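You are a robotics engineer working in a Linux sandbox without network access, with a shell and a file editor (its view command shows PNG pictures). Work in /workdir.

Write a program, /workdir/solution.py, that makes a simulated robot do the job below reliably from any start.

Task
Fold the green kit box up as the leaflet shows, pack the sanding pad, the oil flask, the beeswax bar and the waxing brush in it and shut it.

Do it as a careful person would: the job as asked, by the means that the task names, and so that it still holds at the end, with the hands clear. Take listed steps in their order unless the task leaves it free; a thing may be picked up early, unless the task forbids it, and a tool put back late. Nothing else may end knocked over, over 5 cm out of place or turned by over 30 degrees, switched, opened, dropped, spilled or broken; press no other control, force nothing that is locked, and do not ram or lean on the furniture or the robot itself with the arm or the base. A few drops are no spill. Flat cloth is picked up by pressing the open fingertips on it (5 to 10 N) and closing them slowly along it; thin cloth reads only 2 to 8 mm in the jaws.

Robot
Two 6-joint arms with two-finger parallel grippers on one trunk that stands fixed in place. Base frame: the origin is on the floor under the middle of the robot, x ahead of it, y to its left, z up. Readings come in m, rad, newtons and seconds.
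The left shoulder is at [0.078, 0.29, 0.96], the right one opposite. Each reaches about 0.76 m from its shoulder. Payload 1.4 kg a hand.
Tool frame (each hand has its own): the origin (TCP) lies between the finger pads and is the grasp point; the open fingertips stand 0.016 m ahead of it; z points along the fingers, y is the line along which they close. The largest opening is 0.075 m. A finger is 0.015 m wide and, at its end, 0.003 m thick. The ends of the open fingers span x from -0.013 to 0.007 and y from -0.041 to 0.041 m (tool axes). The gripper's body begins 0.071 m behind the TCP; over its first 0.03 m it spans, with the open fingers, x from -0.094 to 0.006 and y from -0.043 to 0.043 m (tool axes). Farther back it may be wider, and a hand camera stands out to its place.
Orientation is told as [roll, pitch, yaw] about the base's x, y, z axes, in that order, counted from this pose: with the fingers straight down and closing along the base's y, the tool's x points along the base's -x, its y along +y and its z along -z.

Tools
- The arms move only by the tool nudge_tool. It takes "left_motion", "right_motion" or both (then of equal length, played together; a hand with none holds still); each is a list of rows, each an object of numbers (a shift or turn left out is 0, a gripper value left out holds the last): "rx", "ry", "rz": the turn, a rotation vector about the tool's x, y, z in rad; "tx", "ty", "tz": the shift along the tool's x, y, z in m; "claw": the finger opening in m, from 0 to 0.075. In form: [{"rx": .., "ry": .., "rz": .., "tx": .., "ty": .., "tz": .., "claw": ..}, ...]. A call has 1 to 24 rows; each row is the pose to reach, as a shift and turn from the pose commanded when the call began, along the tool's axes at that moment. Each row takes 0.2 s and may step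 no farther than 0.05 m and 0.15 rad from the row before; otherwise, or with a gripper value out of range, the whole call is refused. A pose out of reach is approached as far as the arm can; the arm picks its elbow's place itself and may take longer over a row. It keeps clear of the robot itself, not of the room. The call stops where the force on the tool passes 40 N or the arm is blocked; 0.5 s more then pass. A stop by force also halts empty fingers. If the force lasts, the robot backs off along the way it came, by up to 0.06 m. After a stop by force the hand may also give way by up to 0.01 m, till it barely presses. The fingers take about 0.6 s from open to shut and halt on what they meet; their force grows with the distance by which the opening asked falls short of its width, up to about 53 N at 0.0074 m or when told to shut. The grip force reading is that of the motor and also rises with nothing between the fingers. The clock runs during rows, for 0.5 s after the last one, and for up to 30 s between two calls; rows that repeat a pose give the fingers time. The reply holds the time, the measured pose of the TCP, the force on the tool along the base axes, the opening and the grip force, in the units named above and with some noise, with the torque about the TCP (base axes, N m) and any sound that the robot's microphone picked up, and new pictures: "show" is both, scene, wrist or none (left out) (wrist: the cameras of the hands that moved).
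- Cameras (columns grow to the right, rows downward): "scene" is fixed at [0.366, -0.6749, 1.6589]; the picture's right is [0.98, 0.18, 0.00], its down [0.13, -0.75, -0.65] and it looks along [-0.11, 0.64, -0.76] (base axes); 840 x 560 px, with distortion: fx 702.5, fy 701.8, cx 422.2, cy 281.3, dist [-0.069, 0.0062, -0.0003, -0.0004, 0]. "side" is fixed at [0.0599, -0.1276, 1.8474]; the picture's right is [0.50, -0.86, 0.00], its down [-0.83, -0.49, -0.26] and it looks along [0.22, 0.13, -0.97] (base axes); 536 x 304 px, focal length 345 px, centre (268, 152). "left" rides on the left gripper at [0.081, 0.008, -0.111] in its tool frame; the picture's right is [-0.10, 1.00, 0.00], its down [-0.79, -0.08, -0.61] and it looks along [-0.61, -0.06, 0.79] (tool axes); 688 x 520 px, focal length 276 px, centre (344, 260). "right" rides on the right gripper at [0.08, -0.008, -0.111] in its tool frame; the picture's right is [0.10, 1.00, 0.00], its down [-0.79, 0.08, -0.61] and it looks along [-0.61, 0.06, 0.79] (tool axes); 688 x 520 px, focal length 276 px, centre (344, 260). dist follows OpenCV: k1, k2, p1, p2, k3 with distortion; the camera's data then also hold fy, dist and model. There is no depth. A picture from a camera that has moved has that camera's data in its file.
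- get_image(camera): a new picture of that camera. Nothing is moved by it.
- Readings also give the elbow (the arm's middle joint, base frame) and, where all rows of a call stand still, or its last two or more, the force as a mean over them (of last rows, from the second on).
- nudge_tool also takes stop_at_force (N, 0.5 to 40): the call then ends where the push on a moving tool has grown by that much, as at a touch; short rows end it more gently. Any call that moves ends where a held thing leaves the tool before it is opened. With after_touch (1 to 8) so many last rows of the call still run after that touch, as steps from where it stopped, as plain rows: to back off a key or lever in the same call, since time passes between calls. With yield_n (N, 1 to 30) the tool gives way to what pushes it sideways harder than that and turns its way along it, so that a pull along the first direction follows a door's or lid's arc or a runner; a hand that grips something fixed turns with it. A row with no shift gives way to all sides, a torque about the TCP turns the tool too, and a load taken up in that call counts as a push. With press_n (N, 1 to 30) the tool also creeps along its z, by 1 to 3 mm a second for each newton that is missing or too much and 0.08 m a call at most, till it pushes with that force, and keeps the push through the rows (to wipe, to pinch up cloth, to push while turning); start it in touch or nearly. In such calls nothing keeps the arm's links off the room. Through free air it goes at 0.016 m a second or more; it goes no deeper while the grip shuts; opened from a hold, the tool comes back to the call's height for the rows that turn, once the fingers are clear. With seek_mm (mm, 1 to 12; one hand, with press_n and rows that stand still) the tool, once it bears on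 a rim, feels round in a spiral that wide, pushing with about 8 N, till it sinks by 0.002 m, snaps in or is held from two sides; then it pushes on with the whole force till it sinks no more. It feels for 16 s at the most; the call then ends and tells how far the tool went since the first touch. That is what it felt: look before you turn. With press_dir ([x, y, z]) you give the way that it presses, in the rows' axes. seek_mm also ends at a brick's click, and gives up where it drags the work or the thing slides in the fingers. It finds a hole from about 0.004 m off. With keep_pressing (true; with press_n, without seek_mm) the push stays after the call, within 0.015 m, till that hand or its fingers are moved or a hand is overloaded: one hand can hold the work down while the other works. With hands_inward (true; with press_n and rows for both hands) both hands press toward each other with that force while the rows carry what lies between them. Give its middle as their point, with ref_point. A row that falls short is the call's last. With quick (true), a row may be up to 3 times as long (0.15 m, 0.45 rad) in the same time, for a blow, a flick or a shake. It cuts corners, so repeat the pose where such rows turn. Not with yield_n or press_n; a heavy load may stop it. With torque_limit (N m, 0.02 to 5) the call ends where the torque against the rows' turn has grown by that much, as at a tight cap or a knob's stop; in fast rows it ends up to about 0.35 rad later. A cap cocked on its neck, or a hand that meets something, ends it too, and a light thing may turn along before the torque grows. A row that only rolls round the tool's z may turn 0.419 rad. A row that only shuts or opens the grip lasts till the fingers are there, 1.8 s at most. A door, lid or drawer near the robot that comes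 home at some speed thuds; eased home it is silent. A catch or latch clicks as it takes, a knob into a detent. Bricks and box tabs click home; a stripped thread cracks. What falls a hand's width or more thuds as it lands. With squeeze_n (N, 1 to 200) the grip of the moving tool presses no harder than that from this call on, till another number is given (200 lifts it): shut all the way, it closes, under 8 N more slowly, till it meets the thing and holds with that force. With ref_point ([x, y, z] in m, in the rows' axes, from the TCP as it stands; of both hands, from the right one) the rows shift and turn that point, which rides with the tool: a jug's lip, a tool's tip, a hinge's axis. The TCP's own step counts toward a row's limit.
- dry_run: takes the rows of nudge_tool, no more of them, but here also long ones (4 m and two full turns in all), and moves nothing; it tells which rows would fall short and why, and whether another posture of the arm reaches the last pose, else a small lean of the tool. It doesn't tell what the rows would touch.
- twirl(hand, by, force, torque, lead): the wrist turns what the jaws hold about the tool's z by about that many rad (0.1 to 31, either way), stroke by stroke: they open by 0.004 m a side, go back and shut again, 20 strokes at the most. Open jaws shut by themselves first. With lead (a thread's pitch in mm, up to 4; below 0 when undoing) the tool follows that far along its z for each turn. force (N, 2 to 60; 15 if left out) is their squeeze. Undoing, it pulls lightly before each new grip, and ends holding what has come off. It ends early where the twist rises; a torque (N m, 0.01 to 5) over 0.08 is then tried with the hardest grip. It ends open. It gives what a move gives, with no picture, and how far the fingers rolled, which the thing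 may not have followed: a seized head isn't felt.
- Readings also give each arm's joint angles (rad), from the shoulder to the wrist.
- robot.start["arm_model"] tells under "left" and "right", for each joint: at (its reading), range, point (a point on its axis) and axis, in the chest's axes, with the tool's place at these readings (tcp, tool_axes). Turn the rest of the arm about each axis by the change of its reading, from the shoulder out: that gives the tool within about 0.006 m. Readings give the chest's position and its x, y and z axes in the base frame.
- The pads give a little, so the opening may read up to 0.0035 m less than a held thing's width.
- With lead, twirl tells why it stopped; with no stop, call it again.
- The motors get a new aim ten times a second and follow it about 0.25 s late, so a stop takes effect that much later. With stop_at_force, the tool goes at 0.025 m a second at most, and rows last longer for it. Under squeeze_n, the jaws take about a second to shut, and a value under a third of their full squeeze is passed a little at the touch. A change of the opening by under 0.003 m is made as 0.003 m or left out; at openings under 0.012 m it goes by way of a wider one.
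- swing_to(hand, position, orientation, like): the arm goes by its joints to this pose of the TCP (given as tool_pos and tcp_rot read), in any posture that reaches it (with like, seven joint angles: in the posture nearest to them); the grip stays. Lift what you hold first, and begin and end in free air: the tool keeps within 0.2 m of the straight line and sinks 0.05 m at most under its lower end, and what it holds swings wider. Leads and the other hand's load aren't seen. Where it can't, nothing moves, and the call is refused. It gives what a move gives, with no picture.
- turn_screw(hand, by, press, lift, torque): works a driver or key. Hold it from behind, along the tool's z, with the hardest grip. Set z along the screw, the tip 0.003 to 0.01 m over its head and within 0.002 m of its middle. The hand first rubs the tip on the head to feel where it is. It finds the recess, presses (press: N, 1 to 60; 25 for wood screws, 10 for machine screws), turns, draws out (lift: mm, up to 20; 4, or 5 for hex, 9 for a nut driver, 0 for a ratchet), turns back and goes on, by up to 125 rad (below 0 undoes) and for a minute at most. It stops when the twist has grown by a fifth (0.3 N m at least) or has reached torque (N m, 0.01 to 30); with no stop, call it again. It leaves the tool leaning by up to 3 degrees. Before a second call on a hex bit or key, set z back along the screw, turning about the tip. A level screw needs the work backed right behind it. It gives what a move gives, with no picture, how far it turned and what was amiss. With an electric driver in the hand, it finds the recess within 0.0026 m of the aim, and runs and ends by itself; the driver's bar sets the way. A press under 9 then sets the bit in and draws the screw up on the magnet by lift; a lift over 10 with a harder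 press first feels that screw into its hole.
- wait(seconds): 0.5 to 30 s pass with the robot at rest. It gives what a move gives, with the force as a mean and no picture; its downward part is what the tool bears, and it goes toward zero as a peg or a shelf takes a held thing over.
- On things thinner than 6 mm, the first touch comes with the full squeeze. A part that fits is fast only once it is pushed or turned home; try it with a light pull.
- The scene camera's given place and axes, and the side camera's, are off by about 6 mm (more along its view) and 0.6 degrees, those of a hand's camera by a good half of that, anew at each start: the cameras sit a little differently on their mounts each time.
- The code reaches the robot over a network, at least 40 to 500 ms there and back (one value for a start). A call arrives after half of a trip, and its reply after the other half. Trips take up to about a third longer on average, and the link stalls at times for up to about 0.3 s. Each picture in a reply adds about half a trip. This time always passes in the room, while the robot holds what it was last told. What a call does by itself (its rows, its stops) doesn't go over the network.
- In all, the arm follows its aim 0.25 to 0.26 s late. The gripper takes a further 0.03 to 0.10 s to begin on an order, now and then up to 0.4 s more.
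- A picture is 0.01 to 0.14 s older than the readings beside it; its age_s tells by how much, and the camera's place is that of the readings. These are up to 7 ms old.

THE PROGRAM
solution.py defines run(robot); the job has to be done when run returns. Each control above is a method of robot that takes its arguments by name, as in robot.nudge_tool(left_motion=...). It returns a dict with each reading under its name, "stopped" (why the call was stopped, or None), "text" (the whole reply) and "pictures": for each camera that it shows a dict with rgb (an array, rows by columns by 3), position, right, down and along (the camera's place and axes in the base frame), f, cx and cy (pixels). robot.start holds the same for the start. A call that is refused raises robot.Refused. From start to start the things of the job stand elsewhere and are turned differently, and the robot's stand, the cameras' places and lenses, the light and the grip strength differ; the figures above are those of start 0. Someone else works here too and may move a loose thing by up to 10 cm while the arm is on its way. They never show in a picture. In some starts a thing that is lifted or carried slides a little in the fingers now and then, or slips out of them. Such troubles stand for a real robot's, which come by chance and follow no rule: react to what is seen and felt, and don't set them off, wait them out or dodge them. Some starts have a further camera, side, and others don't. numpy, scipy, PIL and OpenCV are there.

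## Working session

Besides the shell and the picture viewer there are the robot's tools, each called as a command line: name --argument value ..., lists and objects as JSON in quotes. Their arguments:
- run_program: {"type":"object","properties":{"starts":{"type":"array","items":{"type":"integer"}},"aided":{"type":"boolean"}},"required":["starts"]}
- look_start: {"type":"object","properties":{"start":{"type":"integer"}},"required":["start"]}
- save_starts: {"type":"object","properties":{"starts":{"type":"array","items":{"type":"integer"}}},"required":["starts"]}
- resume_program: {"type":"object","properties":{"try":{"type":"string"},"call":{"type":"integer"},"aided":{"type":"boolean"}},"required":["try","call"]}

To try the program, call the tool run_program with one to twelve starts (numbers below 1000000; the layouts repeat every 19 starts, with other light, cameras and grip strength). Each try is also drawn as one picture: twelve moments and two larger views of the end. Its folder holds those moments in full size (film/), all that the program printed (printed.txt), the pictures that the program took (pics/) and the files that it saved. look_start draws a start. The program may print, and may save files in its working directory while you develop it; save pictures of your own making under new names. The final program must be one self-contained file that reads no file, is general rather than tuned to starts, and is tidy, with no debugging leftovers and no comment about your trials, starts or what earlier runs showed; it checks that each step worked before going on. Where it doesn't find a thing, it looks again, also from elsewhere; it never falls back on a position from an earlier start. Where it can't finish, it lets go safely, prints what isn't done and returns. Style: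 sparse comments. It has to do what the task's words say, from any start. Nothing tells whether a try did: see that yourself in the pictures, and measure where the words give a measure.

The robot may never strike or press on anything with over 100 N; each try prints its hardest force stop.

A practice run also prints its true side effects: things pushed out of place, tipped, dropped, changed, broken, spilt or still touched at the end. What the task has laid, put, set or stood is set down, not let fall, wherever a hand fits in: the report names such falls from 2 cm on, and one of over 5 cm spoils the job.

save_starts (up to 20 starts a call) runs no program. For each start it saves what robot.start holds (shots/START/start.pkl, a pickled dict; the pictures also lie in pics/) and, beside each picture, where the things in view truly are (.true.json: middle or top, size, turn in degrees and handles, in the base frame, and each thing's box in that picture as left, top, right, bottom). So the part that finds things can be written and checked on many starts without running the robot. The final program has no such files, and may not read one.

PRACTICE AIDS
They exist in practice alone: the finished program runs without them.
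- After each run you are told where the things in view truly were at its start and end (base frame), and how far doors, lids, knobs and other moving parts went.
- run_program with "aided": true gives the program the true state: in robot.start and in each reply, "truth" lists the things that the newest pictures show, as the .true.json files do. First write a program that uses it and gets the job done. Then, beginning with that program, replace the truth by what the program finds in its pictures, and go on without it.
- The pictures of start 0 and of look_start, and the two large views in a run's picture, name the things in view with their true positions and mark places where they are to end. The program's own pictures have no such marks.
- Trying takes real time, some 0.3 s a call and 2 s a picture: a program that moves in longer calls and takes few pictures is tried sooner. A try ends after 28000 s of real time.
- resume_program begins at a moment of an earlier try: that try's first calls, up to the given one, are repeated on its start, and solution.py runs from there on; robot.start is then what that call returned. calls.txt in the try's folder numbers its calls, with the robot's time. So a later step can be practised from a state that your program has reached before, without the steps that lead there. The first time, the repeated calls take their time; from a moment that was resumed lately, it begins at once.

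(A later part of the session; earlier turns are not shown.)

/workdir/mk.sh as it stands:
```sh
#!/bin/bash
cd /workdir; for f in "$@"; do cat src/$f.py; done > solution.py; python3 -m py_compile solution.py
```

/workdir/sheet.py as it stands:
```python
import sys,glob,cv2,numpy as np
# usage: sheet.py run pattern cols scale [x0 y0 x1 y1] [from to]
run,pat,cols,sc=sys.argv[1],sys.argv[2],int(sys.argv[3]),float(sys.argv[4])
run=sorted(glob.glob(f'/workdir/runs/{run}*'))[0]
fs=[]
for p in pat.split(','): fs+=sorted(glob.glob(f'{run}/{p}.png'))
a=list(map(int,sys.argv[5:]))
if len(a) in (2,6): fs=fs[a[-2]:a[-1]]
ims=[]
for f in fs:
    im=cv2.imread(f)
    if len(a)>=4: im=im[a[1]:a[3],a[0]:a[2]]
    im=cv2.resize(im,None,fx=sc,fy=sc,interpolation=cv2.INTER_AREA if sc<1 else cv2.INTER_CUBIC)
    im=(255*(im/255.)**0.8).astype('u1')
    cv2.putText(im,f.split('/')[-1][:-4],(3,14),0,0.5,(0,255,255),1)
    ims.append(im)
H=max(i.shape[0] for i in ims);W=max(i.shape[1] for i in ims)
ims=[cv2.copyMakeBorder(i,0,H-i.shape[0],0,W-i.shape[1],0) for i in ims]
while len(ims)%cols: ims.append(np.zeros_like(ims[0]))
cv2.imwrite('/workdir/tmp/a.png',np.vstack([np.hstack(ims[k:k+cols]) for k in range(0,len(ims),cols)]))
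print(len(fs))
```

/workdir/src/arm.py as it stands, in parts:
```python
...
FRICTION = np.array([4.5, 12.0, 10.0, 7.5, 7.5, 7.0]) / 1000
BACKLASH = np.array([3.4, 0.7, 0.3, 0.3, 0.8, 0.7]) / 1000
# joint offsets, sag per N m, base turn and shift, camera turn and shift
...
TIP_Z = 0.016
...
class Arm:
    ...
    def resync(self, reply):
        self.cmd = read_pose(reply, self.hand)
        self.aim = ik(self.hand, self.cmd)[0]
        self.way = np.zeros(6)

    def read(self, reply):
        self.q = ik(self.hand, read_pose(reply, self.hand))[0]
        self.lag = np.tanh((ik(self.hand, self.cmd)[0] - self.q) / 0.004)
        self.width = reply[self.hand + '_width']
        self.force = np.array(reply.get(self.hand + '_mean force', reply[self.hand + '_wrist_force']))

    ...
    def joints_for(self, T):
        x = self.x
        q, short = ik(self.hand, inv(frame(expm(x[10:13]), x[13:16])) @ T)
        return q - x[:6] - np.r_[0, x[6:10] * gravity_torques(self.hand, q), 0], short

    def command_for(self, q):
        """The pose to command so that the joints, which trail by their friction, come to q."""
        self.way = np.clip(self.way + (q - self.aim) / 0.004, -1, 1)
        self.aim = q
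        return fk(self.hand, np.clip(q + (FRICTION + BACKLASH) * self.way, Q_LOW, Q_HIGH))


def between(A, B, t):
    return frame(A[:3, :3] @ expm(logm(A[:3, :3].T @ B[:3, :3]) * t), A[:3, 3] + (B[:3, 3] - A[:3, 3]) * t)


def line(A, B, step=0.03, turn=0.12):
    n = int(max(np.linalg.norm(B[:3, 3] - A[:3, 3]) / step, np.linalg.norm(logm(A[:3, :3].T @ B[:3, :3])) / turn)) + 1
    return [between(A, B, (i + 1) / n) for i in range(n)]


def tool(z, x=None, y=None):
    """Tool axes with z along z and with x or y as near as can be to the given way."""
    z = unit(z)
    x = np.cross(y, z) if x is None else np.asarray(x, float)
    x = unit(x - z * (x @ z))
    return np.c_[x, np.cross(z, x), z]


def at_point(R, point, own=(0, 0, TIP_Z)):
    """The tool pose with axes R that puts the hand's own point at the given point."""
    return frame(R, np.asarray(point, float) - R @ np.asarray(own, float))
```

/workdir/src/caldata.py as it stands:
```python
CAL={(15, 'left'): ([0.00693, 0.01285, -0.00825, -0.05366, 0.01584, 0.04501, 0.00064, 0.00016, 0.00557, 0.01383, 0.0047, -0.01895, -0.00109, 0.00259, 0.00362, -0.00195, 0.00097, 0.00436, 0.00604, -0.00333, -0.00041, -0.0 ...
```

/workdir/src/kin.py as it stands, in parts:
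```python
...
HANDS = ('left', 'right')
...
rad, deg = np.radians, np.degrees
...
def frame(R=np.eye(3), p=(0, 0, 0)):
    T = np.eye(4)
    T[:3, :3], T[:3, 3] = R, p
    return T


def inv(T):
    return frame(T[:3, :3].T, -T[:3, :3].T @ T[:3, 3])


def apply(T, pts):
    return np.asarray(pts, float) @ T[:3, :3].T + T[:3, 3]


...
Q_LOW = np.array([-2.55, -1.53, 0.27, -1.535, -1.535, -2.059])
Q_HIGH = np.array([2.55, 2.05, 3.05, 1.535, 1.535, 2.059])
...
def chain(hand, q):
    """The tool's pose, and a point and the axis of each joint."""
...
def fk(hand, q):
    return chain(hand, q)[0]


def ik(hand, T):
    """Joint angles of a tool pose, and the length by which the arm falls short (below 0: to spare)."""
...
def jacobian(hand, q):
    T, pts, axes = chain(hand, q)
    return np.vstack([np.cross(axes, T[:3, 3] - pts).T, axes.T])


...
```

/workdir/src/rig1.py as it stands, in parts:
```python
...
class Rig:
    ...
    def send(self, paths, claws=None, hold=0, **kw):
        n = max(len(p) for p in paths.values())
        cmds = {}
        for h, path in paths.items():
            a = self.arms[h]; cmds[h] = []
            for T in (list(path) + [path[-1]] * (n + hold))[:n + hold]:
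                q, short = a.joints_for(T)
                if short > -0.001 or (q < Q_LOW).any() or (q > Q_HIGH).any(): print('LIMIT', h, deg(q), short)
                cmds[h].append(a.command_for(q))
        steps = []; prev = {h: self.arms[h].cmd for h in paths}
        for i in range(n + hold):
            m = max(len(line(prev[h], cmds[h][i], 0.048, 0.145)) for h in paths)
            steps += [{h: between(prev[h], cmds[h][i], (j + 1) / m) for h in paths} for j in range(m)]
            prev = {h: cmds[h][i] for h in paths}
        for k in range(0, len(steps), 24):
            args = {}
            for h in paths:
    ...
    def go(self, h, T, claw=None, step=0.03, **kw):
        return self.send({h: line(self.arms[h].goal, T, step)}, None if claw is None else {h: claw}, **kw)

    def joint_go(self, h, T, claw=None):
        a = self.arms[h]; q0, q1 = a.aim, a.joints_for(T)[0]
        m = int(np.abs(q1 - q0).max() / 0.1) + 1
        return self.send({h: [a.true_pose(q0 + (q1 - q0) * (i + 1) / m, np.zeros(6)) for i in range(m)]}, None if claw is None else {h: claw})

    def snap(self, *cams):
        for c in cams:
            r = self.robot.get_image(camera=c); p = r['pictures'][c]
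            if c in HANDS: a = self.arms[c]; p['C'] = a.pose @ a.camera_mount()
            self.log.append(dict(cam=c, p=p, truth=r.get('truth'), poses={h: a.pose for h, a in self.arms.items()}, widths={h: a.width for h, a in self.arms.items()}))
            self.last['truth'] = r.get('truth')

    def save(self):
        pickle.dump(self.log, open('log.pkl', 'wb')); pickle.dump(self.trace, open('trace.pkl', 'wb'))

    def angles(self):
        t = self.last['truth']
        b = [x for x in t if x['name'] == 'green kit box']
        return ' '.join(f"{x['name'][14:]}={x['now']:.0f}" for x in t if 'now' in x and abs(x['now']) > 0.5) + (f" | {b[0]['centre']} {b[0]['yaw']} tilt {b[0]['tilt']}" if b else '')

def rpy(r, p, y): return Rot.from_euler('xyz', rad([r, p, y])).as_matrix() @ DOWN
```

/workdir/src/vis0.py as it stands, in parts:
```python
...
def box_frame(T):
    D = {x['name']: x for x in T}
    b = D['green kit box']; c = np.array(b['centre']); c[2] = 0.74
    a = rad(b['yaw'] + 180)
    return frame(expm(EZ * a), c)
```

run_program --starts '[15]' --aided true

```text
start 15: the program ran to its end; ended at 112 s after 76 calls; force stops 7, the hardest at 59 N; side effects: care box is still touched; picture: runs/005_start15/film.png
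truly, at the start (base frame, m): green kit box middle [0.437, 0.067, 0.741], turned 166.0 degrees; sanding pad middle [0.413, -0.312, 0.749], turned 79.0 degrees; green kit box inside top [0.437, 0.066, 0.743], turned 166.0 degrees; oil flask middle [0.683, -0.333, 0.749], turned 162.0 degrees; beeswax bar middle [0.541, -0.334, 0.749], turned 72.0 degrees; waxing brush middle [0.314, -0.339, 0.749], turned -85.0 degrees; green kit box right back ear middle [0.298, -0.001, 0.741], turned to 0.0 degrees (shut 90.0, open 0.0); green kit box right lid wing middle [0.285, -0.1, 0.741], turned to 0.0 degrees (shut 90.0, open 0.0); green kit box right side middle [0.322, 0.096, 0.741], turned to 0.0 degrees (shut 90.0, open 0.0); green kit box lid flap middle [0.368, -0.211, 0.741], turned to 0.0 degrees (shut 90.0, open 0.0); green kit box back wall middle [0.413, -0.031, 0.741], turned to -0.0 degrees (shut 90.0, open 0.0); green kit box lid middle [0.39, -0.123, 0.741], turned to -0.0 degrees (shut 90.0, open 0.0); green kit box right front ear middle [0.347, 0.193, 0.741], turned to -0.0 degrees (shut 90.0, open 0.0); green kit box left lid wing middle [0.493, -0.152, 0.741], turned to 0.0 degrees (shut 90.0, open 0.0); green kit box left back ear middle [0.527, -0.058, 0.741], turned to 0.0 degrees (shut 90.0, open 0.0); green kit box front wall middle [0.461, 0.165, 0.741], turned to -0.0 degrees (shut 90.0, open 0.0)
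truly, at the end (base frame, m): green kit box middle [0.444, 0.071, 0.741], turned 164.0 degrees; sanding pad middle [0.413, -0.312, 0.749], turned 79.0 degrees; green kit box inside top [0.443, 0.07, 0.743], turned 164.0 degrees; oil flask middle [0.683, -0.333, 0.749], turned 162.0 degrees; beeswax bar middle [0.541, -0.334, 0.749], turned 72.0 degrees; waxing brush middle [0.314, -0.339, 0.749], turned -85.0 degrees; green kit box back wall middle [0.417, -0.026, 0.741], turned to 0.0 degrees (shut 90.0, open 0.0); green kit box right side middle [0.33, 0.103, 0.742], turned to 0.0 degrees (shut 90.0, open 0.0); green kit box left side middle [0.558, 0.04, 0.742], turned to 0.0 degrees (shut 90.0, open 0.0); green kit box left back ear middle [0.53, -0.057, 0.742], turned to 0.0 degrees (shut 90.0, open 0.0); green kit box right front ear middle [0.357, 0.199, 0.742], turned to 0.0 degrees (shut 90.0, open 0.0); green kit box right back ear middle [0.303, 0.007, 0.742], turned to 0.0 degrees (shut 90.0, open 0.0); green kit box front wall middle [0.471, 0.168, 0.742], turned to -0.0 degrees (shut 90.0, open 0.0); green kit box lid middle [0.391, -0.118, 0.742], turned to -0.0 degrees (shut 90.0, open 0.0); green kit box left front ear middle [0.584, 0.136, 0.742], turned to -0.0 degrees (shut 90.0, open 0.0); green kit box left lid wing middle [0.493, -0.15, 0.741], turned to 0.0 degrees (shut 90.0, open 0.0)
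truly, parts that move: green kit box right back ear turns from 90 (shut) to 0 (open) degrees: 0 at the start, 0 to 0 on the way, 0 at the end; green kit box right lid wing turns from 90 (shut) to 0 (open) degrees: 0 at the start, 0 to 0 on the way, 0 at the end; green kit box right side turns from 90 (shut) to 0 (open) degrees: 0 at the start, 0 to 0 on the way, 0 at the end; green kit box lid flap turns from 90 (shut) to 0 (open) degrees: 0 at the start, 0 to 0 on the way, 0 at the end; green kit box back wall turns from 90 (shut) to 0 (open) degrees: -0 at the start, -0 to 0.1 on the way, 0 at the end; green kit box lid turns from 90 (shut) to 0 (open) degrees: -0 at the start, -0.1 to -0 on the way, -0 at the end; green kit box right front ear turns from 90 (shut) to 0 (open) degrees: -0 at the start, -0 to -0 on the way, 0 at the end; green kit box left lid wing turns from 90 (shut) to 0 (open) degrees: 0 at the start, 0 to 0 on the way, 0 at the end
n row 3 (left hand): the force on the tool passed its limit at 48 N (the readings are from after the stop); the commanded pose is now the measured one
STOP stopped in row 3 (left hand): the force on the tool passed its limit at 42 N (the readings are from after the stop); the commanded pose is now the measured one
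STOP stopped in row 3 (left hand): the force on the tool passed its limit at 46 N (the readings are from after the stop); the commanded pose is now the measured one
STOP stopped in row 3 (left hand): the force on the tool passed its limit at 43 N (the readings are from after the stop); the commanded pose is now the measured one
STOP stopped in row 3 (left hand): the force on the tool passed its limit at 42 N (the readings are from after the stop); the commanded pose is now the measured one
STOP stopped in row 2 (left hand): the force on the tool passed its limit at 59 N (the readings are from after the stop); the commanded pose is now the measured one
TRACE 50
hold [ 42.1 -37.8   5.8] F [ 0.9 -0.3 10.8]  | [0.438, 0.068, 0.741] 166.0 tilt 0
z 0.02 [-150.4   29.6   16.6] F [-0.6 -0.7  2.4]  | [0.438, 0.069, 0.741] 166.0 tilt 0
z 0.007 [-149.5   28.8    4. ] F [ 0.4 -0.7  1.9]  | [0.439, 0.069, 0.741] 166.0 tilt 0
z -0.002 [-149.4   29.1    0.6] F [-2.6 -0.3  9.5]  | [0.439, 0.069, 0.741] 166.0 tilt 0
x -0.135 0 [-149.4   28.9    0.4] F [-10.5  -0.5  12.2]  | [0.439, 0.069, 0.741] 166.0 tilt 0
x -0.125 0.002 [-148.9   28.4    0. ] F [-12.   -0.6  13.2]  | [0.439, 0.069, 0.741] 166.0 tilt 0
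x -0.125 0.004 [-148.8   28.4   -0. ] F [-7.7 -1.8  5.2]  | [0.439, 0.069, 0.741] 166.0 tilt 0
x -0.125 0.006 [-138.1   28.7    2.7] F [-3.7  0.2 -0.1]  | [0.444, 0.071, 0.741] 164.0 tilt 0
x -0.125 0.009 [-131.3   26.1    5.1] F [-0.9 -0.8 -3. ]  | [0.444, 0.071, 0.741] 164.0 tilt 0
x -0.125 0.012 [-127.4   25.    10.4] F [-0.3 -1.2 -3.4]  | [0.444, 0.071, 0.741] 164.0 tilt 0
th 30 [-123.    25.3   18.8] F [-1.1 -1.  -3.2]  | [0.444, 0.071, 0.741] 164.0 tilt 0
th 45 [-119.8   25.9   28.7] F [-1.4 -0.6 -3.1]  | [0.444, 0.071, 0.741] 164.0 tilt 0
th 60 [-112.    25.3   35. ] F [-2.  -0.1 -2.6]  | [0.444, 0.071, 0.741] 164.0 tilt 0
th 75 [-102.4   26.9   37.4] F [-4.7  1.2  0.7]  | [0.444, 0.071, 0.741] 164.0 tilt 0
th 90 [-92.1  27.3  39.5] F [-4.6  1.4  0.7]  | [0.444, 0.071, 0.741] 164.0 tilt 0
back [-148.7   29.6   58.9] F [ 4.  -1.  -1.4]  | [0.444, 0.071, 0.741] 164.0 tilt 0
wait [-148.7   29.6   58.9] F [ 4.  -1.  -1.4]  | [0.444, 0.071, 0.741] 164.0 tilt 0
```

```bash
cd /workdir; cat > tmp/t.py <<'EOF'
import sys,pickle
exec(open('src/kin.py').read()+open('src/vis0.py').read()+open('src/arm.py').read())
np.set_printoptions(precision=1,suppress=True,linewidth=170)
T=pickle.load(open('runs/005_start15/trace.pkl','rb'))
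D=[]
for i,e in enumerate(T):
    e=e['left']; dq=e['q']-e['qc']
    if np.abs(dq).max()<1e-9: continue
    tip=lambda q: apply(fk('left',q),[0,0,.016])*1000
    if np.linalg.norm(e['F'])>8: print(i,tip(e['q'])-tip(e['qc']),dq*1000,e['F'],np.array(e['T'])*10,jacobian('left',e['q'])[:3].T@e['F'])
EOF
python3 tmp/t.py
```

```text
3 [ 3.2 -1.1 12.7] [ -0.  -36.2  -5.3  28.6   5.8  -0.7] [-1.  -0.   8.4] [-0.2 -1.   0. ] [-0.  -2.2 -0.6  0.7 -0.   0. ]
4 [ 3.5 -0.9 24.4] [  0.5 -66.3 -11.6  67.    5.8  -0.2] [-4.5 -0.5 15.7] [ 0.1 -2.   0. ] [-0.1 -3.6 -0.1  2.   0.1 -0. ]
5 [-11.   -1.1  22.2] [  0.4 -52.4  -2.9  96.7   6.6  -0.1] [-6.3 -0.1 13.3] [-0.4 -2.5  0.1] [-0.  -2.6  1.   2.4  0.   0. ]
6 [-20.5  -1.   23. ] [  0.4 -48.4   2.  123.    5.9   0.1] [-7.2 -0.4 12.8] [ 0.1 -2.2  0. ] [-0.1 -2.2  1.4  2.7  0.1  0. ]
7 [ 7.3 -0.9 17.2] [  0.3 -35.2 -32.8  59.4   5.   -1.3] [ 4.1 -0.2 10.7] [ 0.3 -0.2 -0.1] [-0.1 -3.9 -3.1 -0.4  0.  -0. ]
8 [16.8 -0.6 16.8] [  1.2 -39.4 -36.   31.5   5.7   0.5] [ 4.7 -0.4 10.8] [0.1 0.2 0.5] [-0.1 -4.  -3.4 -0.6  0.1 -0. ]
9 [-1.3 -0.7 21.7] [  1.2 -58.1  -6.   68.2   6.2   0.6] [-5.1 -0.1 13.2] [-0.1 -2.9  0.3] [-0.  -2.8  0.5  2.   0.   0. ]
10 [-1.5 -9.9 21.5] [-14.9 -57.   -6.4  69.7  25.  -17.5] [-4.3 -3.3 13.4] [ 0.7 -2.8  0.2] [-1.  -3.   0.2  1.9  0.6 -0.1]
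11 [ -1.3 -19.3  21.5] [-22.6 -57.3  -4.8  69.2  61.  -25.2] [-3.8 -5.2 12.9] [ 0.1 -2.6  0.2] [-1.6 -2.9  0.   1.7  0.9 -0.2]
12 [-0.5 12.1 21.3] [ 18.5 -52.2 -13.5  73.6 -31.5  15.5] [-2.6  3.9 11.3] [-0.4 -2.1 -0.1] [ 1.2 -2.7 -0.3  1.3 -0.7  0.2]
13 [-1.3 21.6 21.4] [ 24.6 -51.5 -11.7  75.8 -70.5  23.4] [-4.9  5.6 12.3] [-0.1 -2.6  0.1] [ 1.7 -2.5  0.6  2.  -1.   0.3]
14 [ 0.1 -0.8 33.8] [-10.4 -81.4 -25.8 120.4 -14.4  -6. ] [-2.4 -1.3 21.8] [ 0.4 -4.7  0.2] [-0.4 -5.8 -1.7  1.9  0.2 -0. ]
19 [ 2.7 -0.4 15.2] [ -2.2 -61.3  -1.4  47.5  -1.3  -0.7] [-6.3 -0.1 21.8] [-0.5 -1.6 -0.2] [-0.  -4.8 -1.1  0.5 -0.   0. ]
20 [ 0.6 -0.2 24.1] [ -2.  -99.7  -5.8 101.5  -2.4   0.1] [-12.    0.4  35.6] [-0.8 -2.3  0.1] [ 0.1 -7.3 -0.8  1.3 -0.1  0. ]
23 [10.8  6.6 23.7] [  5.8 -90.9 -11.7  64.7 -25.    7.7] [-9.9  1.2 34.4] [ 0.1 -1.8  0.1] [ 0.4 -7.4 -1.7  0.5 -0.3  0.1]
24 [16.6  6.3 19.2] [  6.2 -65.8 -12.1  18.1 -23.2   8. ] [-7.1  0.9 27.1] [ 0.3 -1.   0.1] [ 0.3 -6.  -1.8 -0.1 -0.2  0.1]
29 [-1.6 25.1 23.4] [ 18.7 -95.3  -3.9 106.4 -95.5  41.6] [-12.2   5.4  34.3] [-0.1 -1.6 -0.8] [ 1.6 -6.9 -0.3  1.5 -1.4  0.4]
31 [-3.3  3.5 15.2] [ -5.9 -65.2  -1.7  75.  -31.8 -10.1] [-12.1  -0.7  28.2] [ 0.4 -2.8  0.7] [-0.2 -5.3  0.4  1.6  0.   0. ]
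35 [ 2.4 -2.2 14.3] [ -4.4 -35.5  -5.   30.7   5.8   8.1] [-3.2 -0.2  9.2] [ 1.2 -2.1 -0.1] [-0.1 -2.1  0.3  1.7  0.1  0.3]
36 [ 3.6 -2.7 25.5] [ -6.  -54.4 -20.2  70.4   5.5   7.1] [-2.5 -0.1 14.4] [ 1.8 -2.7  0.4] [-0.  -3.7 -0.4  2.1  0.1  0.3]
37 [-10.2  -2.2  22.9] [ -4.1 -39.4  -5.2  89.7   4.8   8.2] [-5.5 -0.1 11.3] [ 1.2 -1.8  0.1] [-0.1 -2.2  1.   2.5  0.1  0.4]
38 [-19.2  -2.1  23.8] [ -3.  -30.2  -2.7 116.1   5.7   8.6] [-7.2  0.1 10.9] [ 1.2 -1.5  0.5] [-0.  -1.8  1.6  2.9  0.   0.5]
39 [ 7.4 -2.9 18. ] [ -5.8 -28.1 -38.8  59.9   7.4   5.9] [ 6.3  0.2 10.9] [ 1.3 -0.8  0.1] [ 0.1 -4.5 -3.4 -0.3  0.1 -0. ]
40 [16.7 -3.  17.7] [ -5.6 -36.3 -42.5  35.9   9.2   5. ] [ 6.7 -0.1 12.1] [ 0.  -0.6  0.6] [-0.  -4.9 -3.8 -0.4  0.2 -0.1]
41 [-0.8 -3.4 22.3] [ -5.6 -50.6  -5.7  61.1   9.3   6.6] [-3.1  0.4 12.8] [ 0.5 -2.1  0.5] [ 0.1 -3.2 -0.   2.1  0.   0.3]
42 [ -2.2 -15.   23.1] [-20.2 -44.5 -13.8  77.7  45.9  -2. ] [-2.  -3.3 11.7] [ 1.2 -0.6 -0.1] [-1.1 -3.  -0.3  1.8  0.7  0.2]
43 [ -3.6 -24.3  24. ] [-28.  -41.8 -16.1  88.2  82.2  -0.1] [-1.1 -5.7 11.9] [ 1.1 -1.3 -0.3] [-1.8 -3.2 -0.6  1.6  1.1  0.1]
44 [-0.7  9.3 22.4] [ 16.5 -44.9 -14.8  67.7 -19.6  26.8] [-0.8  3.9 12.2] [ 0.  -1.7  0.3] [ 1.2 -3.4 -0.8  1.5 -0.6  0.3]
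45 [-0.4 18.6 22.4] [ 24.5 -45.6 -13.5  65.6 -55.4  35.7] [-0.8  6.4 11.7] [-1.1 -1.7  0.1] [ 2.  -3.3 -0.7  1.5 -1.1  0.4]
46 [ 0.1 -5.7 34.5] [-11.7 -63.2 -32.6 115.5  12.7  12. ] [-2.4 -1.7 17.6] [ 2.3 -1.8  0.2] [-0.5 -4.7 -0.7  2.5  0.4  0.4]
56 [ 1.3 -5.2  6.8] [ -5.1 -25.2  -8.7  21.2   6.3  -6.5] [-2.6  0.3  9.5] [ 0.   1.  -0.1] [-0.3 -2.1 -0.6  0.1 -0.4  0. ]
57 [-14.    2.8   3.2] [-22.1 -29.4  16.9  45.8   4.5 -24.9] [-10.3   2.   12.2] [-2.1 -0.1  0.1] [-1.1 -1.5  1.9  1.7  0.1 -0.3]
58 [-23.3   4.7   1.2] [-27.7 -27.7  14.6  81.8  20.9 -34.7] [-11.8   2.4  13.2] [-1.8 -0.1  0.2] [-1.3 -1.5  2.4  2.1  0.2 -0.4]
59 [-26.9   8.   -7.5] [-25.    1.7  14.9  74.8  25.7 -32.8] [-7.9  0.1  5.2] [-1.1 -0.5 -0.3] [-1.2 -0.2  1.7  1.2  0.5 -0.3]
```

```bash
cd /workdir; python3 - <<'EOF'
s=open('src/arm.py').read()
a=s.index('    def command_for'); b=s.index('def between')
s=s[:a]+'''    def command_for(self, q, push=None, point=(0, 0, TIP_Z)):
        """The pose to command so that the soft joints come to q, or push from there with that force."""
        spring = q
        if push is not None:
            T, pts, axes = chain(self.hand, q)
            spring = q + np.cross(axes, apply(T, point) - pts) @ push / STIFFNESS
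        self.way = np.clip(self.way + (spring - self.spring) / 0.004, -1, 1)
        self.aim, self.spring = q, spring
        return fk(self.hand, np.clip(spring + (FRICTION + BACKLASH) * self.way, Q_LOW, Q_HIGH))


'''+s[b:]
s=s.replace("self.aim = ik(self.hand, self.cmd)[0]","self.aim = self.spring = ik(self.hand, self.cmd)[0]")
s=s.replace("BACKLASH = np","STIFFNESS = np.array([75.0, 75.0, 80.0, 14.0, 12.0, 10.0])\nBACKLASH = np")
open('src/arm.py','w').write(s)
s=open('src/rig1.py').read()
s=s.replace("""                q, short = a.joints_for(T)
""","""                T, F = T if isinstance(T, tuple) else (T, None)
                q, short = a.joints_for(T)
""").replace("a.command_for(q))","a.command_for(q, F))")
open('src/rig1.py','w').write(s)
EOF
cat > src/e2.py <<'EOF'

def run(robot):
    g = Rig(robot); S = 15
    for h in HANDS: g.arms[h].x, g.arms[h].mount = map(np.array, CAL[S, h])
    B = box_frame(robot.start['truth']); Bi = inv(B)
    L, Rr = g.arms['left'], g.arms['right']
    def tip(a, s=0): return apply(Bi @ a.pose, [0, s * a.width / 2, TIP_Z]) * 1000
    def rep(tag, a, s=0): print(tag, tip(a, s), 'F', Bi[:3, :3] @ a.force, g.angles())
    V = lambda *v: B[:3, :3] @ np.array(v, float)
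    g.go('left', frame(rpy(0,0,0), [0.28, 0.25, 0.92]), claw=0.0)
    R = tool([0.1, np.sin(rad(30)), -np.cos(rad(30))], x=[0, -1, 0])
    g.joint_go('right', B @ at_point(R, [0.045, -0.04, 0.08]), 0.0)
    g.go('right', B @ at_point(R, [0.045, -0.04, 0.012], (0.004, 0, TIP_Z)))
    H = B @ at_point(R, [0.045, -0.04, 0.004], (0.004, 0, TIP_Z))
    g.send({'right': [(H, V(0, 0, -f)) for f in (0, 5, 10, 16)]}); rep('hold', Rr)
    for al in (20, 35, 5):
        B = box_frame(g.last['truth']); Bi = inv(B)
        al = rad(al)
        R = tool([np.sin(al), 0, -np.cos(al)], x=[0, 1, 0])
        s = -1 if R[0, 1] > 0 else 1
        w = 0.03 if al > 0.2 else 0.075
        own = (0, s * w / 2, TIP_Z)
        if al < 0.2: R = tool([np.sin(rad(10)), 0, -np.cos(rad(10))], x=[0, 1, 0])
        g.joint_go('left', B @ at_point(R, [-0.155, 0.03, 0.07], own), w)
        g.go('left', B @ at_point(R, [-0.1465, 0.03, 0.012], own), hold=1)
        T = B @ at_point(R, [-0.1465, 0.03, 0.001], own)
        g.send({'left': [T, (T, V(0, 0, -3))]}, hold=1); rep('down', L, s)
        for fx, fz in ((4, -3), (7, -3), (7, -2), (7, -1), (7, 0), (7, 1), (7, 2), (7, 3), (7, 4), (7, 6)):
            g.send({'left': [(T, V(fx, 0, fz))], 'right': [(H, V(-fx * 0.7, 0, -16))]}, hold=1); rep(f'{fx} {fz}', L, s)
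        g.snap('left')
        if 'side' in g.angles(): break
        g.send({'left': [B @ at_point(R, [-0.145, 0.03, 0.02], own)], 'right': [(H, V(0, 0, -16))]})
    else: return g.save()
    for th, r in ((30, 0.036), (45, 0.04), (60, 0.04), (75, 0.04), (90, 0.04)):
        g.go('left', B @ at_point(R, [-0.0915 - r * np.cos(rad(th)), 0.03, 0.0015 + r * np.sin(rad(th))], own), step=0.004, hold=2); rep(f'th {th}', L, s)
        if th in (30, 90): g.snap('scene', 'left')
    g.go('left', B @ at_point(R, [-0.15, 0.03, 0.06], own), hold=2); rep('back', L, s)
    robot.wait(seconds=5); g.snap('left'); rep('wait', L, s)
    g.save()
EOF
./mk.sh kin vis0 arm rig1 caldata e2
```

```text
(no output)
```

run_program --starts '[15]' --aided true

```text
start 15: the program ran to its end; ended at 82 s after 60 calls; force stops 0; side effects: care box is still touched; picture: runs/006_start15/film.png
truly, at the start (base frame, m): green kit box middle [0.437, 0.067, 0.741], turned 166.0 degrees; sanding pad middle [0.413, -0.312, 0.749], turned 79.0 degrees; green kit box inside top [0.437, 0.066, 0.743], turned 166.0 degrees; oil flask middle [0.683, -0.333, 0.749], turned 162.0 degrees; beeswax bar middle [0.541, -0.334, 0.749], turned 72.0 degrees; waxing brush middle [0.314, -0.339, 0.749], turned -85.0 degrees; green kit box right back ear middle [0.298, -0.001, 0.741], turned to 0.0 degrees (shut 90.0, open 0.0); green kit box right lid wing middle [0.285, -0.1, 0.741], turned to 0.0 degrees (shut 90.0, open 0.0); green kit box right side middle [0.322, 0.096, 0.741], turned to 0.0 degrees (shut 90.0, open 0.0); green kit box lid flap middle [0.368, -0.211, 0.741], turned to 0.0 degrees (shut 90.0, open 0.0); green kit box back wall middle [0.413, -0.031, 0.741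], turned to -0.0 degrees (shut 90.0, open 0.0); green kit box lid middle [0.39, -0.123, 0.741], turned to -0.0 degrees (shut 90.0, open 0.0); green kit box right front ear middle [0.347, 0.193, 0.741], turned to -0.0 degrees (shut 90.0, open 0.0); green kit box left lid wing middle [0.493, -0.152, 0.741], turned to 0.0 degrees (shut 90.0, open 0.0); green kit box left back ear middle [0.527, -0.058, 0.741], turned to 0.0 degrees (shut 90.0, open 0.0); green kit box front wall middle [0.461, 0.165, 0.741], turned to -0.0 degrees (shut 90.0, open 0.0)
truly, at the end (base frame, m): green kit box middle [0.439, 0.069, 0.741], turned 165.0 degrees; sanding pad middle [0.413, -0.312, 0.749], turned 79.0 degrees; green kit box inside top [0.438, 0.067, 0.743], turned 165.0 degrees; oil flask middle [0.683, -0.333, 0.749], turned 162.0 degrees; beeswax bar middle [0.541, -0.334, 0.749], turned 72.0 degrees; waxing brush middle [0.314, -0.339, 0.749], turned -85.0 degrees; green kit box back wall middle [0.413, -0.029, 0.741], turned to 0.1 degrees (shut 90.0, open 0.0); green kit box right side middle [0.324, 0.099, 0.742], turned to 0.5 degrees (shut 90.0, open 0.0); green kit box left side middle [0.553, 0.039, 0.742], turned to 0.1 degrees (shut 90.0, open 0.0); green kit box left back ear middle [0.527, -0.058, 0.742], turned to 0.1 degrees (shut 90.0, open 0.0); green kit box right front ear middle [0.35, 0.196, 0.742], turned to -0.0 degrees (shut 90.0, open 0.0); green kit box right back ear middle [0.299, 0.002, 0.742], turned to 0.1 degrees (shut 90.0, open 0.0); green kit box front wall middle [0.465, 0.166, 0.742], turned to -0.0 degrees (shut 90.0, open 0.0); green kit box lid middle [0.388, -0.121, 0.742], turned to -0.1 degrees (shut 90.0, open 0.0); green kit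 box left front ear middle [0.578, 0.135, 0.742], turned to -0.0 degrees (shut 90.0, open 0.0); green kit box left lid wing middle [0.491, -0.151, 0.742], turned to 0.0 degrees (shut 90.0, open 0.0)
truly, parts that move: green kit box right back ear turns from 90 (shut) to 0 (open) degrees: 0 at the start, 0 to 0.1 on the way, 0.1 at the end; green kit box right lid wing turns from 90 (shut) to 0 (open) degrees: 0 at the start, 0 to 0 on the way, 0 at the end; green kit box right side turns from 90 (shut) to 0 (open) degrees: 0 at the start, 0 to 6.6 on the way, 0.5 at the end; green kit box lid flap turns from 90 (shut) to 0 (open) degrees: 0 at the start, 0 to 0 on the way, 0 at the end; green kit box back wall turns from 90 (shut) to 0 (open) degrees: -0 at the start, -0 to 0.1 on the way, 0.1 at the end; green kit box lid turns from 90 (shut) to 0 (open) degrees: -0 at the start, -0.1 to -0 on the way, -0.1 at the end; green kit box right front ear turns from 90 (shut) to 0 (open) degrees: -0 at the start, -0 to -0 on the way, -0 at the end; green kit box left lid wing turns from 90 (shut) to 0 (open) degrees: 0 at the start, 0 to 0 on the way, 0 at the end
067, 0.741] 166.0 tilt 0
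4 -3 [-134.6   24.     8. ] F [-1.4  0.2  0.6]  | [0.437, 0.067, 0.741] 166.0 tilt 0
7 -3 [-120.1   18.2   16.1] F [-0.3 -0.4 -2. ]  | [0.437, 0.067, 0.741] 166.0 tilt 0
7 -2 [-117.    17.2   18.3] F [-1.2 -0.7 -2.5]  | [0.437, 0.067, 0.741] 166.0 tilt 0
7 -1 [-111.6   17.4   23.2] F [ 1.1 -2.6 -3.4]  | [0.437, 0.067, 0.741] 166.0 tilt 0
7 0 [-110.4   16.9   25. ] F [-0.3  0.  -2.2]  | [0.437, 0.067, 0.741] 166.0 tilt 0
7 1 [-107.4   16.    27.9] F [ 0.2 -1.  -2.2]  | [0.437, 0.067, 0.741] 166.0 tilt 0
7 2 [-104.9   15.2   31.2] F [-0.9  0.2 -1.8]  | [0.437, 0.067, 0.741] 166.0 tilt 0
7 3 [-101.3   13.6   34.9] F [-0.6 -1.1 -3.5]  | [0.437, 0.067, 0.741] 166.0 tilt 0
7 4 [-99.3  14.   37.4] F [ 2.  -0.3 -1.9]  | [0.437, 0.067, 0.741] 166.0 tilt 0
7 6 [-95.9  14.9  41.2] F [-0.6 -0.5 -2.5]  | [0.437, 0.067, 0.741] 166.0 tilt 0
down [-150.5   29.2    0.2] F [-0.7 -1.4  5.4]  | [0.437, 0.068, 0.741] 166.0 tilt 0
4 -3 [-143.1   27.5    0.6] F [-3.1 -1.  -1.6]  | [0.437, 0.068, 0.741] 166.0 tilt 0
7 -3 [-142.4   27.4    0.8] F [-6.9  0.  -2.2]  | [0.437, 0.068, 0.741] 166.0 tilt 0
7 -2 [-142.1   27.6    1.3] F [-6.1 -0.5 -2.6] right side=1 | [0.437, 0.068, 0.741] 166.0 tilt 0
7 -1 [-142.    27.7    1.3] F [-5.7 -1.  -3.9] right side=1 | [0.438, 0.068, 0.741] 166.0 tilt 0
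7 0 [-141.7   28.1    1.8] F [-5.5 -0.4 -3.3] right side=2 | [0.438, 0.068, 0.741] 166.0 tilt 0
7 1 [-141.3   28.8    3.3] F [-5.7 -1.3 -4.1] right side=3 | [0.438, 0.068, 0.741] 166.0 tilt 0
7 2 [-141.1   29.     3.8] F [-5.7 -0.1 -4.1] right side=4 | [0.438, 0.068, 0.741] 165.0 tilt 0
7 3 [-140.5   29.3    5.3] F [-7.2 -0.8 -4.1] right side=5 | [0.438, 0.068, 0.741] 165.0 tilt 0
7 4 [-140.    30.     6.4] F [-6.   0.7 -4.3] right side=6 | [0.439, 0.069, 0.741] 165.0 tilt 0
7 6 [-140.    30.2    6.4] F [-5.9 -1.2 -4. ] right side=7 | [0.439, 0.069, 0.741] 165.0 tilt 0
th 30 [-134.2   28.1   11.2] F [-3.8  0.5  1.7] right side=1 | [0.439, 0.069, 0.741] 165.0 tilt 0
th 45 [-130.3   27.8   22.3] F [ 0.9 -1.1 -2.9]  | [0.439, 0.069, 0.741] 165.0 tilt 0
th 60 [-121.4   27.1   28.5] F [-5.1  1.3  1.4]  | [0.439, 0.069, 0.741] 165.0 tilt 0
th 75 [-112.6   28.6   32.4] F [-5.7  1.2  0.6]  | [0.439, 0.069, 0.741] 165.0 tilt 0
th 90 [-102.2   28.9   32.7] F [-5.5  1.2  0.8]  | [0.439, 0.069, 0.741] 165.0 tilt 0
back [-159.2   27.    52.6] F [ 3.5 -0.6 -0.9]  | [0.439, 0.069, 0.741] 165.0 tilt 0
wait [-159.2   27.    52.6] F [ 3.5 -0.6 -0.9]  | [0.439, 0.069, 0.741] 165.0 tilt 0
```

```bash
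cd /workdir; cat > src/e2.py <<'EOF'

def run(robot):
    g = Rig(robot); S = 15
    for h in HANDS: g.arms[h].x, g.arms[h].mount = map(np.array, CAL[S, h])
    B = box_frame(robot.start['truth']); Bi = inv(B)
    L, Rr = g.arms['left'], g.arms['right']
    def tip(a, s=0): return apply(Bi @ a.pose, [0, s * a.width / 2, TIP_Z]) * 1000
    def rep(tag, a, s=0): print(tag, tip(a, s), 'F', Bi[:3, :3] @ a.force, g.angles())
    V = lambda *v: B[:3, :3] @ np.array(v, float)
    g.go('left', frame(rpy(0,0,0), [0.28, 0.25, 0.92]), claw=0.0)
    R = tool([-0.1, np.sin(rad(30)), -np.cos(rad(30))], x=[0, -1, 0])
    g.joint_go('right', B @ at_point(R, [0.06, -0.04, 0.08]), 0.0)
    g.go('right', B @ at_point(R, [0.06, -0.04, 0.012], (0.004, 0, TIP_Z)))
    H = B @ at_point(R, [0.06, -0.04, 0.004], (0.004, 0, TIP_Z))
    g.send({'right': [(H, V(0, 0, -f)) for f in (0, 5, 10, 16)]}); rep('hold', Rr)
    B = box_frame(g.last['truth']); Bi = inv(B)
    al = rad(30)
    R = tool([np.sin(al), 0, -np.cos(al)], x=[0, 1, 0])
    s = -1 if R[0, 1] > 0 else 1
    w = 0.016
    own = (0, s * w / 2, TIP_Z)
    g.joint_go('left', B @ at_point(R, [-0.155, 0.03, 0.07], own), w)
    g.go('left', B @ at_point(R, [-0.149, 0.03, 0.012], own), hold=1)
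    T = B @ at_point(R, [-0.149, 0.03, 0.001], own)
    g.send({'left': [T, (T, V(0, 0, -3))]}, hold=1); rep('down', L, s)
    T = B @ at_point(R, [-0.145, 0.03, 0.001], own)
    for fx, fz in ((3, -4), (6, -4)):
        g.send({'left': [(T, V(fx, 0, fz))], 'right': [(H, V(-fx * 0.7, 0, -16))]}, hold=1); rep(f'{fx} {fz}', L, s)
    ft = -2
    for k in range(16):
        p = tip(L, s) / 1000; th = np.arctan2(p[2] - 0.0015, -0.0915 - p[0])
        if th > rad(50): break
        T = B @ at_point(R, [p[0], 0.03, p[2]], own)
        ft = min(ft + 2.5, 8)
        F = 6 * np.array([np.cos(th), 0, -np.sin(th)]) + ft * np.array([np.sin(th), 0, np.cos(th)])
        g.send({'left': [(T, V(*F))]}, hold=1); rep(f'{ft} th {deg(th):.0f}', L, s)
    g.snap('left', 'scene')
    for top in (0, 70, 90, 110, 130, 150):
        if top:
            g.go('left', B @ at_point(R, [-0.15, 0.03, 0.02], own))
            off = 0
            for t in list(range(30, top - 10, 20)) + [top] * 3:
                P = lambda t: [-0.0915 - 0.04 * np.cos(rad(t)), 0.03, 0.0015 + 0.04 * np.sin(rad(t))]
                F = off * np.array([np.sin(rad(t)), 0, np.cos(rad(t))])
                g.send({'left': [(B @ at_point(R, P(t), own), V(*F))]}, hold=1)
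                p = tip(L, s) / 1000; th = deg(np.arctan2(p[2] - 0.0015, -0.0915 - p[0])); off = np.clip(off + (t - 4 - th) * 0.12, 0, 6)
            rep(f'top {top} {off:.1f}', L, s)
            if top > 120: g.snap('scene')
        p = tip(L, s) / 1000
        g.send({'left': [B @ at_point(R, [-0.0915 - 0.04 * np.cos(rad(t)), 0.03, 0.0015 + 0.04 * np.sin(rad(t))], own) for t in range(top, 20, -20)] + line(B @ at_point(R, [-0.13, 0.03, 0.02], own), B @ at_point(R, [-0.175, 0.03, 0.03], own))}, hold=1); rep('back', L, s)
        g.last = robot.wait(seconds=5); rep('wait', L, s)
    g.snap('left', 'scene')
    g.save()
EOF
./mk.sh kin vis0 arm rig1 caldata e2
```

```text
(no output)
```

run_program --starts '[15]' --aided true

```text
start 15: the program ran to its end; ended at 117 s after 68 calls; force stops 0; side effects: care box is still touched; picture: runs/007_start15/film.png
truly, at the start (base frame, m): green kit box middle [0.437, 0.067, 0.741], turned 166.0 degrees; sanding pad middle [0.413, -0.312, 0.749], turned 79.0 degrees; green kit box inside top [0.437, 0.066, 0.743], turned 166.0 degrees; oil flask middle [0.683, -0.333, 0.749], turned 162.0 degrees; beeswax bar middle [0.541, -0.334, 0.749], turned 72.0 degrees; waxing brush middle [0.314, -0.339, 0.749], turned -85.0 degrees; green kit box right back ear middle [0.298, -0.001, 0.741], turned to 0.0 degrees (shut 90.0, open 0.0); green kit box right lid wing middle [0.285, -0.1, 0.741], turned to 0.0 degrees (shut 90.0, open 0.0); green kit box right side middle [0.322, 0.096, 0.741], turned to 0.0 degrees (shut 90.0, open 0.0); green kit box lid flap middle [0.368, -0.211, 0.741], turned to 0.0 degrees (shut 90.0, open 0.0); green kit box back wall middle [0.413, -0.031, 0.741], turned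 to -0.0 degrees (shut 90.0, open 0.0); green kit box lid middle [0.39, -0.123, 0.741], turned to -0.0 degrees (shut 90.0, open 0.0); green kit box right front ear middle [0.347, 0.193, 0.741], turned to -0.0 degrees (shut 90.0, open 0.0); green kit box left lid wing middle [0.493, -0.152, 0.741], turned to 0.0 degrees (shut 90.0, open 0.0); green kit box left back ear middle [0.527, -0.058, 0.741], turned to 0.0 degrees (shut 90.0, open 0.0); green kit box front wall middle [0.461, 0.165, 0.741], turned to -0.0 degrees (shut 90.0, open 0.0)
truly, at the end (base frame, m): green kit box middle [0.436, 0.068, 0.741], turned 166.0 degrees; sanding pad middle [0.413, -0.312, 0.749], turned 79.0 degrees; green kit box inside top [0.436, 0.066, 0.743], turned 166.0 degrees; oil flask middle [0.683, -0.333, 0.749], turned 162.0 degrees; beeswax bar middle [0.541, -0.334, 0.749], turned 72.0 degrees; waxing brush middle [0.314, -0.339, 0.749], turned -85.0 degrees; green kit box left side middle [0.551, 0.04, 0.742], turned to 0.1 degrees (shut 90.0, open 0.0); green kit box right side middle [0.322, 0.096, 0.742], turned to 0.0 degrees (shut 90.0, open 0.0); green kit box left back ear middle [0.527, -0.057, 0.742], turned to 0.1 degrees (shut 90.0, open 0.0); green kit box back wall middle [0.412, -0.03, 0.741], turned to 0.1 degrees (shut 90.0, open 0.0); green kit box right front ear middle [0.346, 0.194, 0.742], turned to -0.0 degrees (shut 90.0, open 0.0); green kit box right back ear middle [0.298, -0.001, 0.742], turned to 0.1 degrees (shut 90.0, open 0.0); green kit box left front ear middle [0.575, 0.137, 0.742], turned to -0.0 degrees (shut 90.0, open 0.0); green kit box front wall middle [0.46, 0.166, 0.742], turned to -0.0 degrees (shut 90.0, open 0.0); green kit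 box left lid wing middle [0.492, -0.151, 0.742], turned to 0.0 degrees (shut 90.0, open 0.0); green kit box lid middle [0.389, -0.122, 0.742], turned to -0.1 degrees (shut 90.0, open 0.0)
truly, parts that move: green kit box right back ear turns from 90 (shut) to 0 (open) degrees: 0 at the start, 0 to 0.1 on the way, 0.1 at the end; green kit box right lid wing turns from 90 (shut) to 0 (open) degrees: 0 at the start, 0 to 0 on the way, 0 at the end; green kit box right side turns from 90 (shut) to 0 (open) degrees: 0 at the start, 0 to 0 on the way, 0 at the end; green kit box lid flap turns from 90 (shut) to 0 (open) degrees: 0 at the start, 0 to 0 on the way, 0 at the end; green kit box back wall turns from 90 (shut) to 0 (open) degrees: -0 at the start, -0 to 0.1 on the way, 0.1 at the end; green kit box lid turns from 90 (shut) to 0 (open) degrees: -0 at the start, -0.1 to -0 on the way, -0.1 at the end; green kit box right front ear turns from 90 (shut) to 0 (open) degrees: -0 at the start, -0 to -0 on the way, -0 at the end; green kit box left lid wing turns from 90 (shut) to 0 (open) degrees: 0 at the start, 0 to 0 on the way, 0 at the end
hold [ 59.9 -40.3   3.4] F [-1.5 -0.7 18.3]  | [0.437, 0.067, 0.741] 166.0 tilt 0
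down [-152.7   32.9    1. ] F [-2.2  0.2 10.7]  | [0.437, 0.067, 0.741] 166.0 tilt 0
3 -4 [-152.2   32.6    1.1] F [-12.7   0.2  12.4]  | [0.437, 0.067, 0.741] 166.0 tilt 0
6 -4 [-122.1   20.    13.4] F [-0.6 -1.  -0.2]  | [0.437, 0.067, 0.741] 166.0 tilt 0
0.5 th 21 [-94.2  18.6  31. ] F [-0.8 -0.6 -2.3]  | [0.437, 0.067, 0.741] 166.0 tilt 0
back [-174.4   29.8   29.8] F [ 4.5 -0.8 -4.2]  | [0.437, 0.067, 0.741] 166.0 tilt 0
wait [-174.4   29.8   29.8] F [ 4.5 -0.8 -4.2]  | [0.437, 0.067, 0.741] 166.0 tilt 0
top 70 0.0 [-104.8   28.4   40.2] F [-1.1 -0.7 -2.4]  | [0.437, 0.067, 0.741] 166.0 tilt 0
back [-175.2   30.    29.3] F [ 3.9 -1.2 -3.2]  | [0.437, 0.067, 0.741] 166.0 tilt 0
wait [-175.2   30.    29.3] F [ 3.9 -1.2 -3.2]  | [0.437, 0.067, 0.741] 166.0 tilt 0
top 90 0.0 [-89.7  28.8  41.2] F [-3.5  0.8  1. ]  | [0.437, 0.068, 0.741] 166.0 tilt 0
back [-172.3   29.9   30.6] F [ 3.1 -0.4 -2.8]  | [0.437, 0.068, 0.741] 166.0 tilt 0
wait [-172.3   29.9   30.6] F [ 3.1 -0.4 -2.8]  | [0.437, 0.068, 0.741] 166.0 tilt 0
top 110 0.0 [-77.   28.9  38.7] F [-3.4  0.7  1.2]  | [0.437, 0.068, 0.741] 166.0 tilt 0
back [-173.6   29.2   30.3] F [ 1.8 -0.6 -1.4]  | [0.437, 0.068, 0.741] 166.0 tilt 0
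wait [-173.6   29.2   30.3] F [ 1.8 -0.6 -1.4]  | [0.437, 0.068, 0.741] 166.0 tilt 0
top 130 0.0 [-66.6  28.4  31.3] F [-3.4  0.8  1.7]  | [0.436, 0.068, 0.741] 166.0 tilt 0
back [-174.7   30.1   30.9] F [ 2.9 -0.1 -3.3]  | [0.436, 0.068, 0.741] 166.0 tilt 0
wait [-174.7   30.1   30.9] F [ 2.9 -0.1 -3.3]  | [0.436, 0.068, 0.741] 166.0 tilt 0
top 150 0.0 [-57.4  28.8  21.7] F [-3.6  0.9  1.6]  | [0.436, 0.068, 0.741] 166.0 tilt 0
back [-172.9   29.2   30.8] F [ 4.  -1.  -2.7]  | [0.436, 0.068, 0.741] 166.0 tilt 0
wait [-172.9   29.2   30.8] F [ 4.  -1.  -2.7]  | [0.436, 0.068, 0.741] 166.0 tilt 0
```

```bash
cd /workdir; head -22 runs/007_start15/printed.txt;  python3 sheet.py 007 'pics/*scene,pics/*left' 3 0.6
```

```text
hold [ 59.9 -40.3   3.4] F [-1.5 -0.7 18.3]  | [0.437, 0.067, 0.741] 166.0 tilt 0
down [-152.7   32.9    1. ] F [-2.2  0.2 10.7]  | [0.437, 0.067, 0.741] 166.0 tilt 0
3 -4 [-152.2   32.6    1.1] F [-12.7   0.2  12.4]  | [0.437, 0.067, 0.741] 166.0 tilt 0
6 -4 [-122.1   20.    13.4] F [-0.6 -1.  -0.2]  | [0.437, 0.067, 0.741] 166.0 tilt 0
0.5 th 21 [-94.2  18.6  31. ] F [-0.8 -0.6 -2.3]  | [0.437, 0.067, 0.741] 166.0 tilt 0
back [-174.4   29.8   29.8] F [ 4.5 -0.8 -4.2]  | [0.437, 0.067, 0.741] 166.0 tilt 0
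wait [-174.4   29.8   29.8] F [ 4.5 -0.8 -4.2]  | [0.437, 0.067, 0.741] 166.0 tilt 0
top 70 0.0 [-104.8   28.4   40.2] F [-1.1 -0.7 -2.4]  | [0.437, 0.067, 0.741] 166.0 tilt 0
back [-175.2   30.    29.3] F [ 3.9 -1.2 -3.2]  | [0.437, 0.067, 0.741] 166.0 tilt 0
wait [-175.2   30.    29.3] F [ 3.9 -1.2 -3.2]  | [0.437, 0.067, 0.741] 166.0 tilt 0
top 90 0.0 [-89.7  28.8  41.2] F [-3.5  0.8  1. ]  | [0.437, 0.068, 0.741] 166.0 tilt 0
back [-172.3   29.9   30.6] F [ 3.1 -0.4 -2.8]  | [0.437, 0.068, 0.741] 166.0 tilt 0
wait [-172.3   29.9   30.6] F [ 3.1 -0.4 -2.8]  | [0.437, 0.068, 0.741] 166.0 tilt 0
top 110 0.0 [-77.   28.9  38.7] F [-3.4  0.7  1.2]  | [0.437, 0.068, 0.741] 166.0 tilt 0
back [-173.6   29.2   30.3] F [ 1.8 -0.6 -1.4]  | [0.437, 0.068, 0.741] 166.0 tilt 0
wait [-173.6   29.2   30.3] F [ 1.8 -0.6 -1.4]  | [0.437, 0.068, 0.741] 166.0 tilt 0
top 130 0.0 [-66.6  28.4  31.3] F [-3.4  0.8  1.7]  | [0.436, 0.068, 0.741] 166.0 tilt 0
back [-174.7   30.1   30.9] F [ 2.9 -0.1 -3.3]  | [0.436, 0.068, 0.741] 166.0 tilt 0
wait [-174.7   30.1   30.9] F [ 2.9 -0.1 -3.3]  | [0.436, 0.068, 0.741] 166.0 tilt 0
top 150 0.0 [-57.4  28.8  21.7] F [-3.6  0.9  1.6]  | [0.436, 0.068, 0.741] 166.0 tilt 0
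back [-172.9   29.2   30.8] F [ 4.  -1.  -2.7]  | [0.436, 0.068, 0.741] 166.0 tilt 0
wait [-172.9   29.2   30.8] F [ 4.  -1.  -2.7]  | [0.436, 0.068, 0.741] 166.0 tilt 0
8
```

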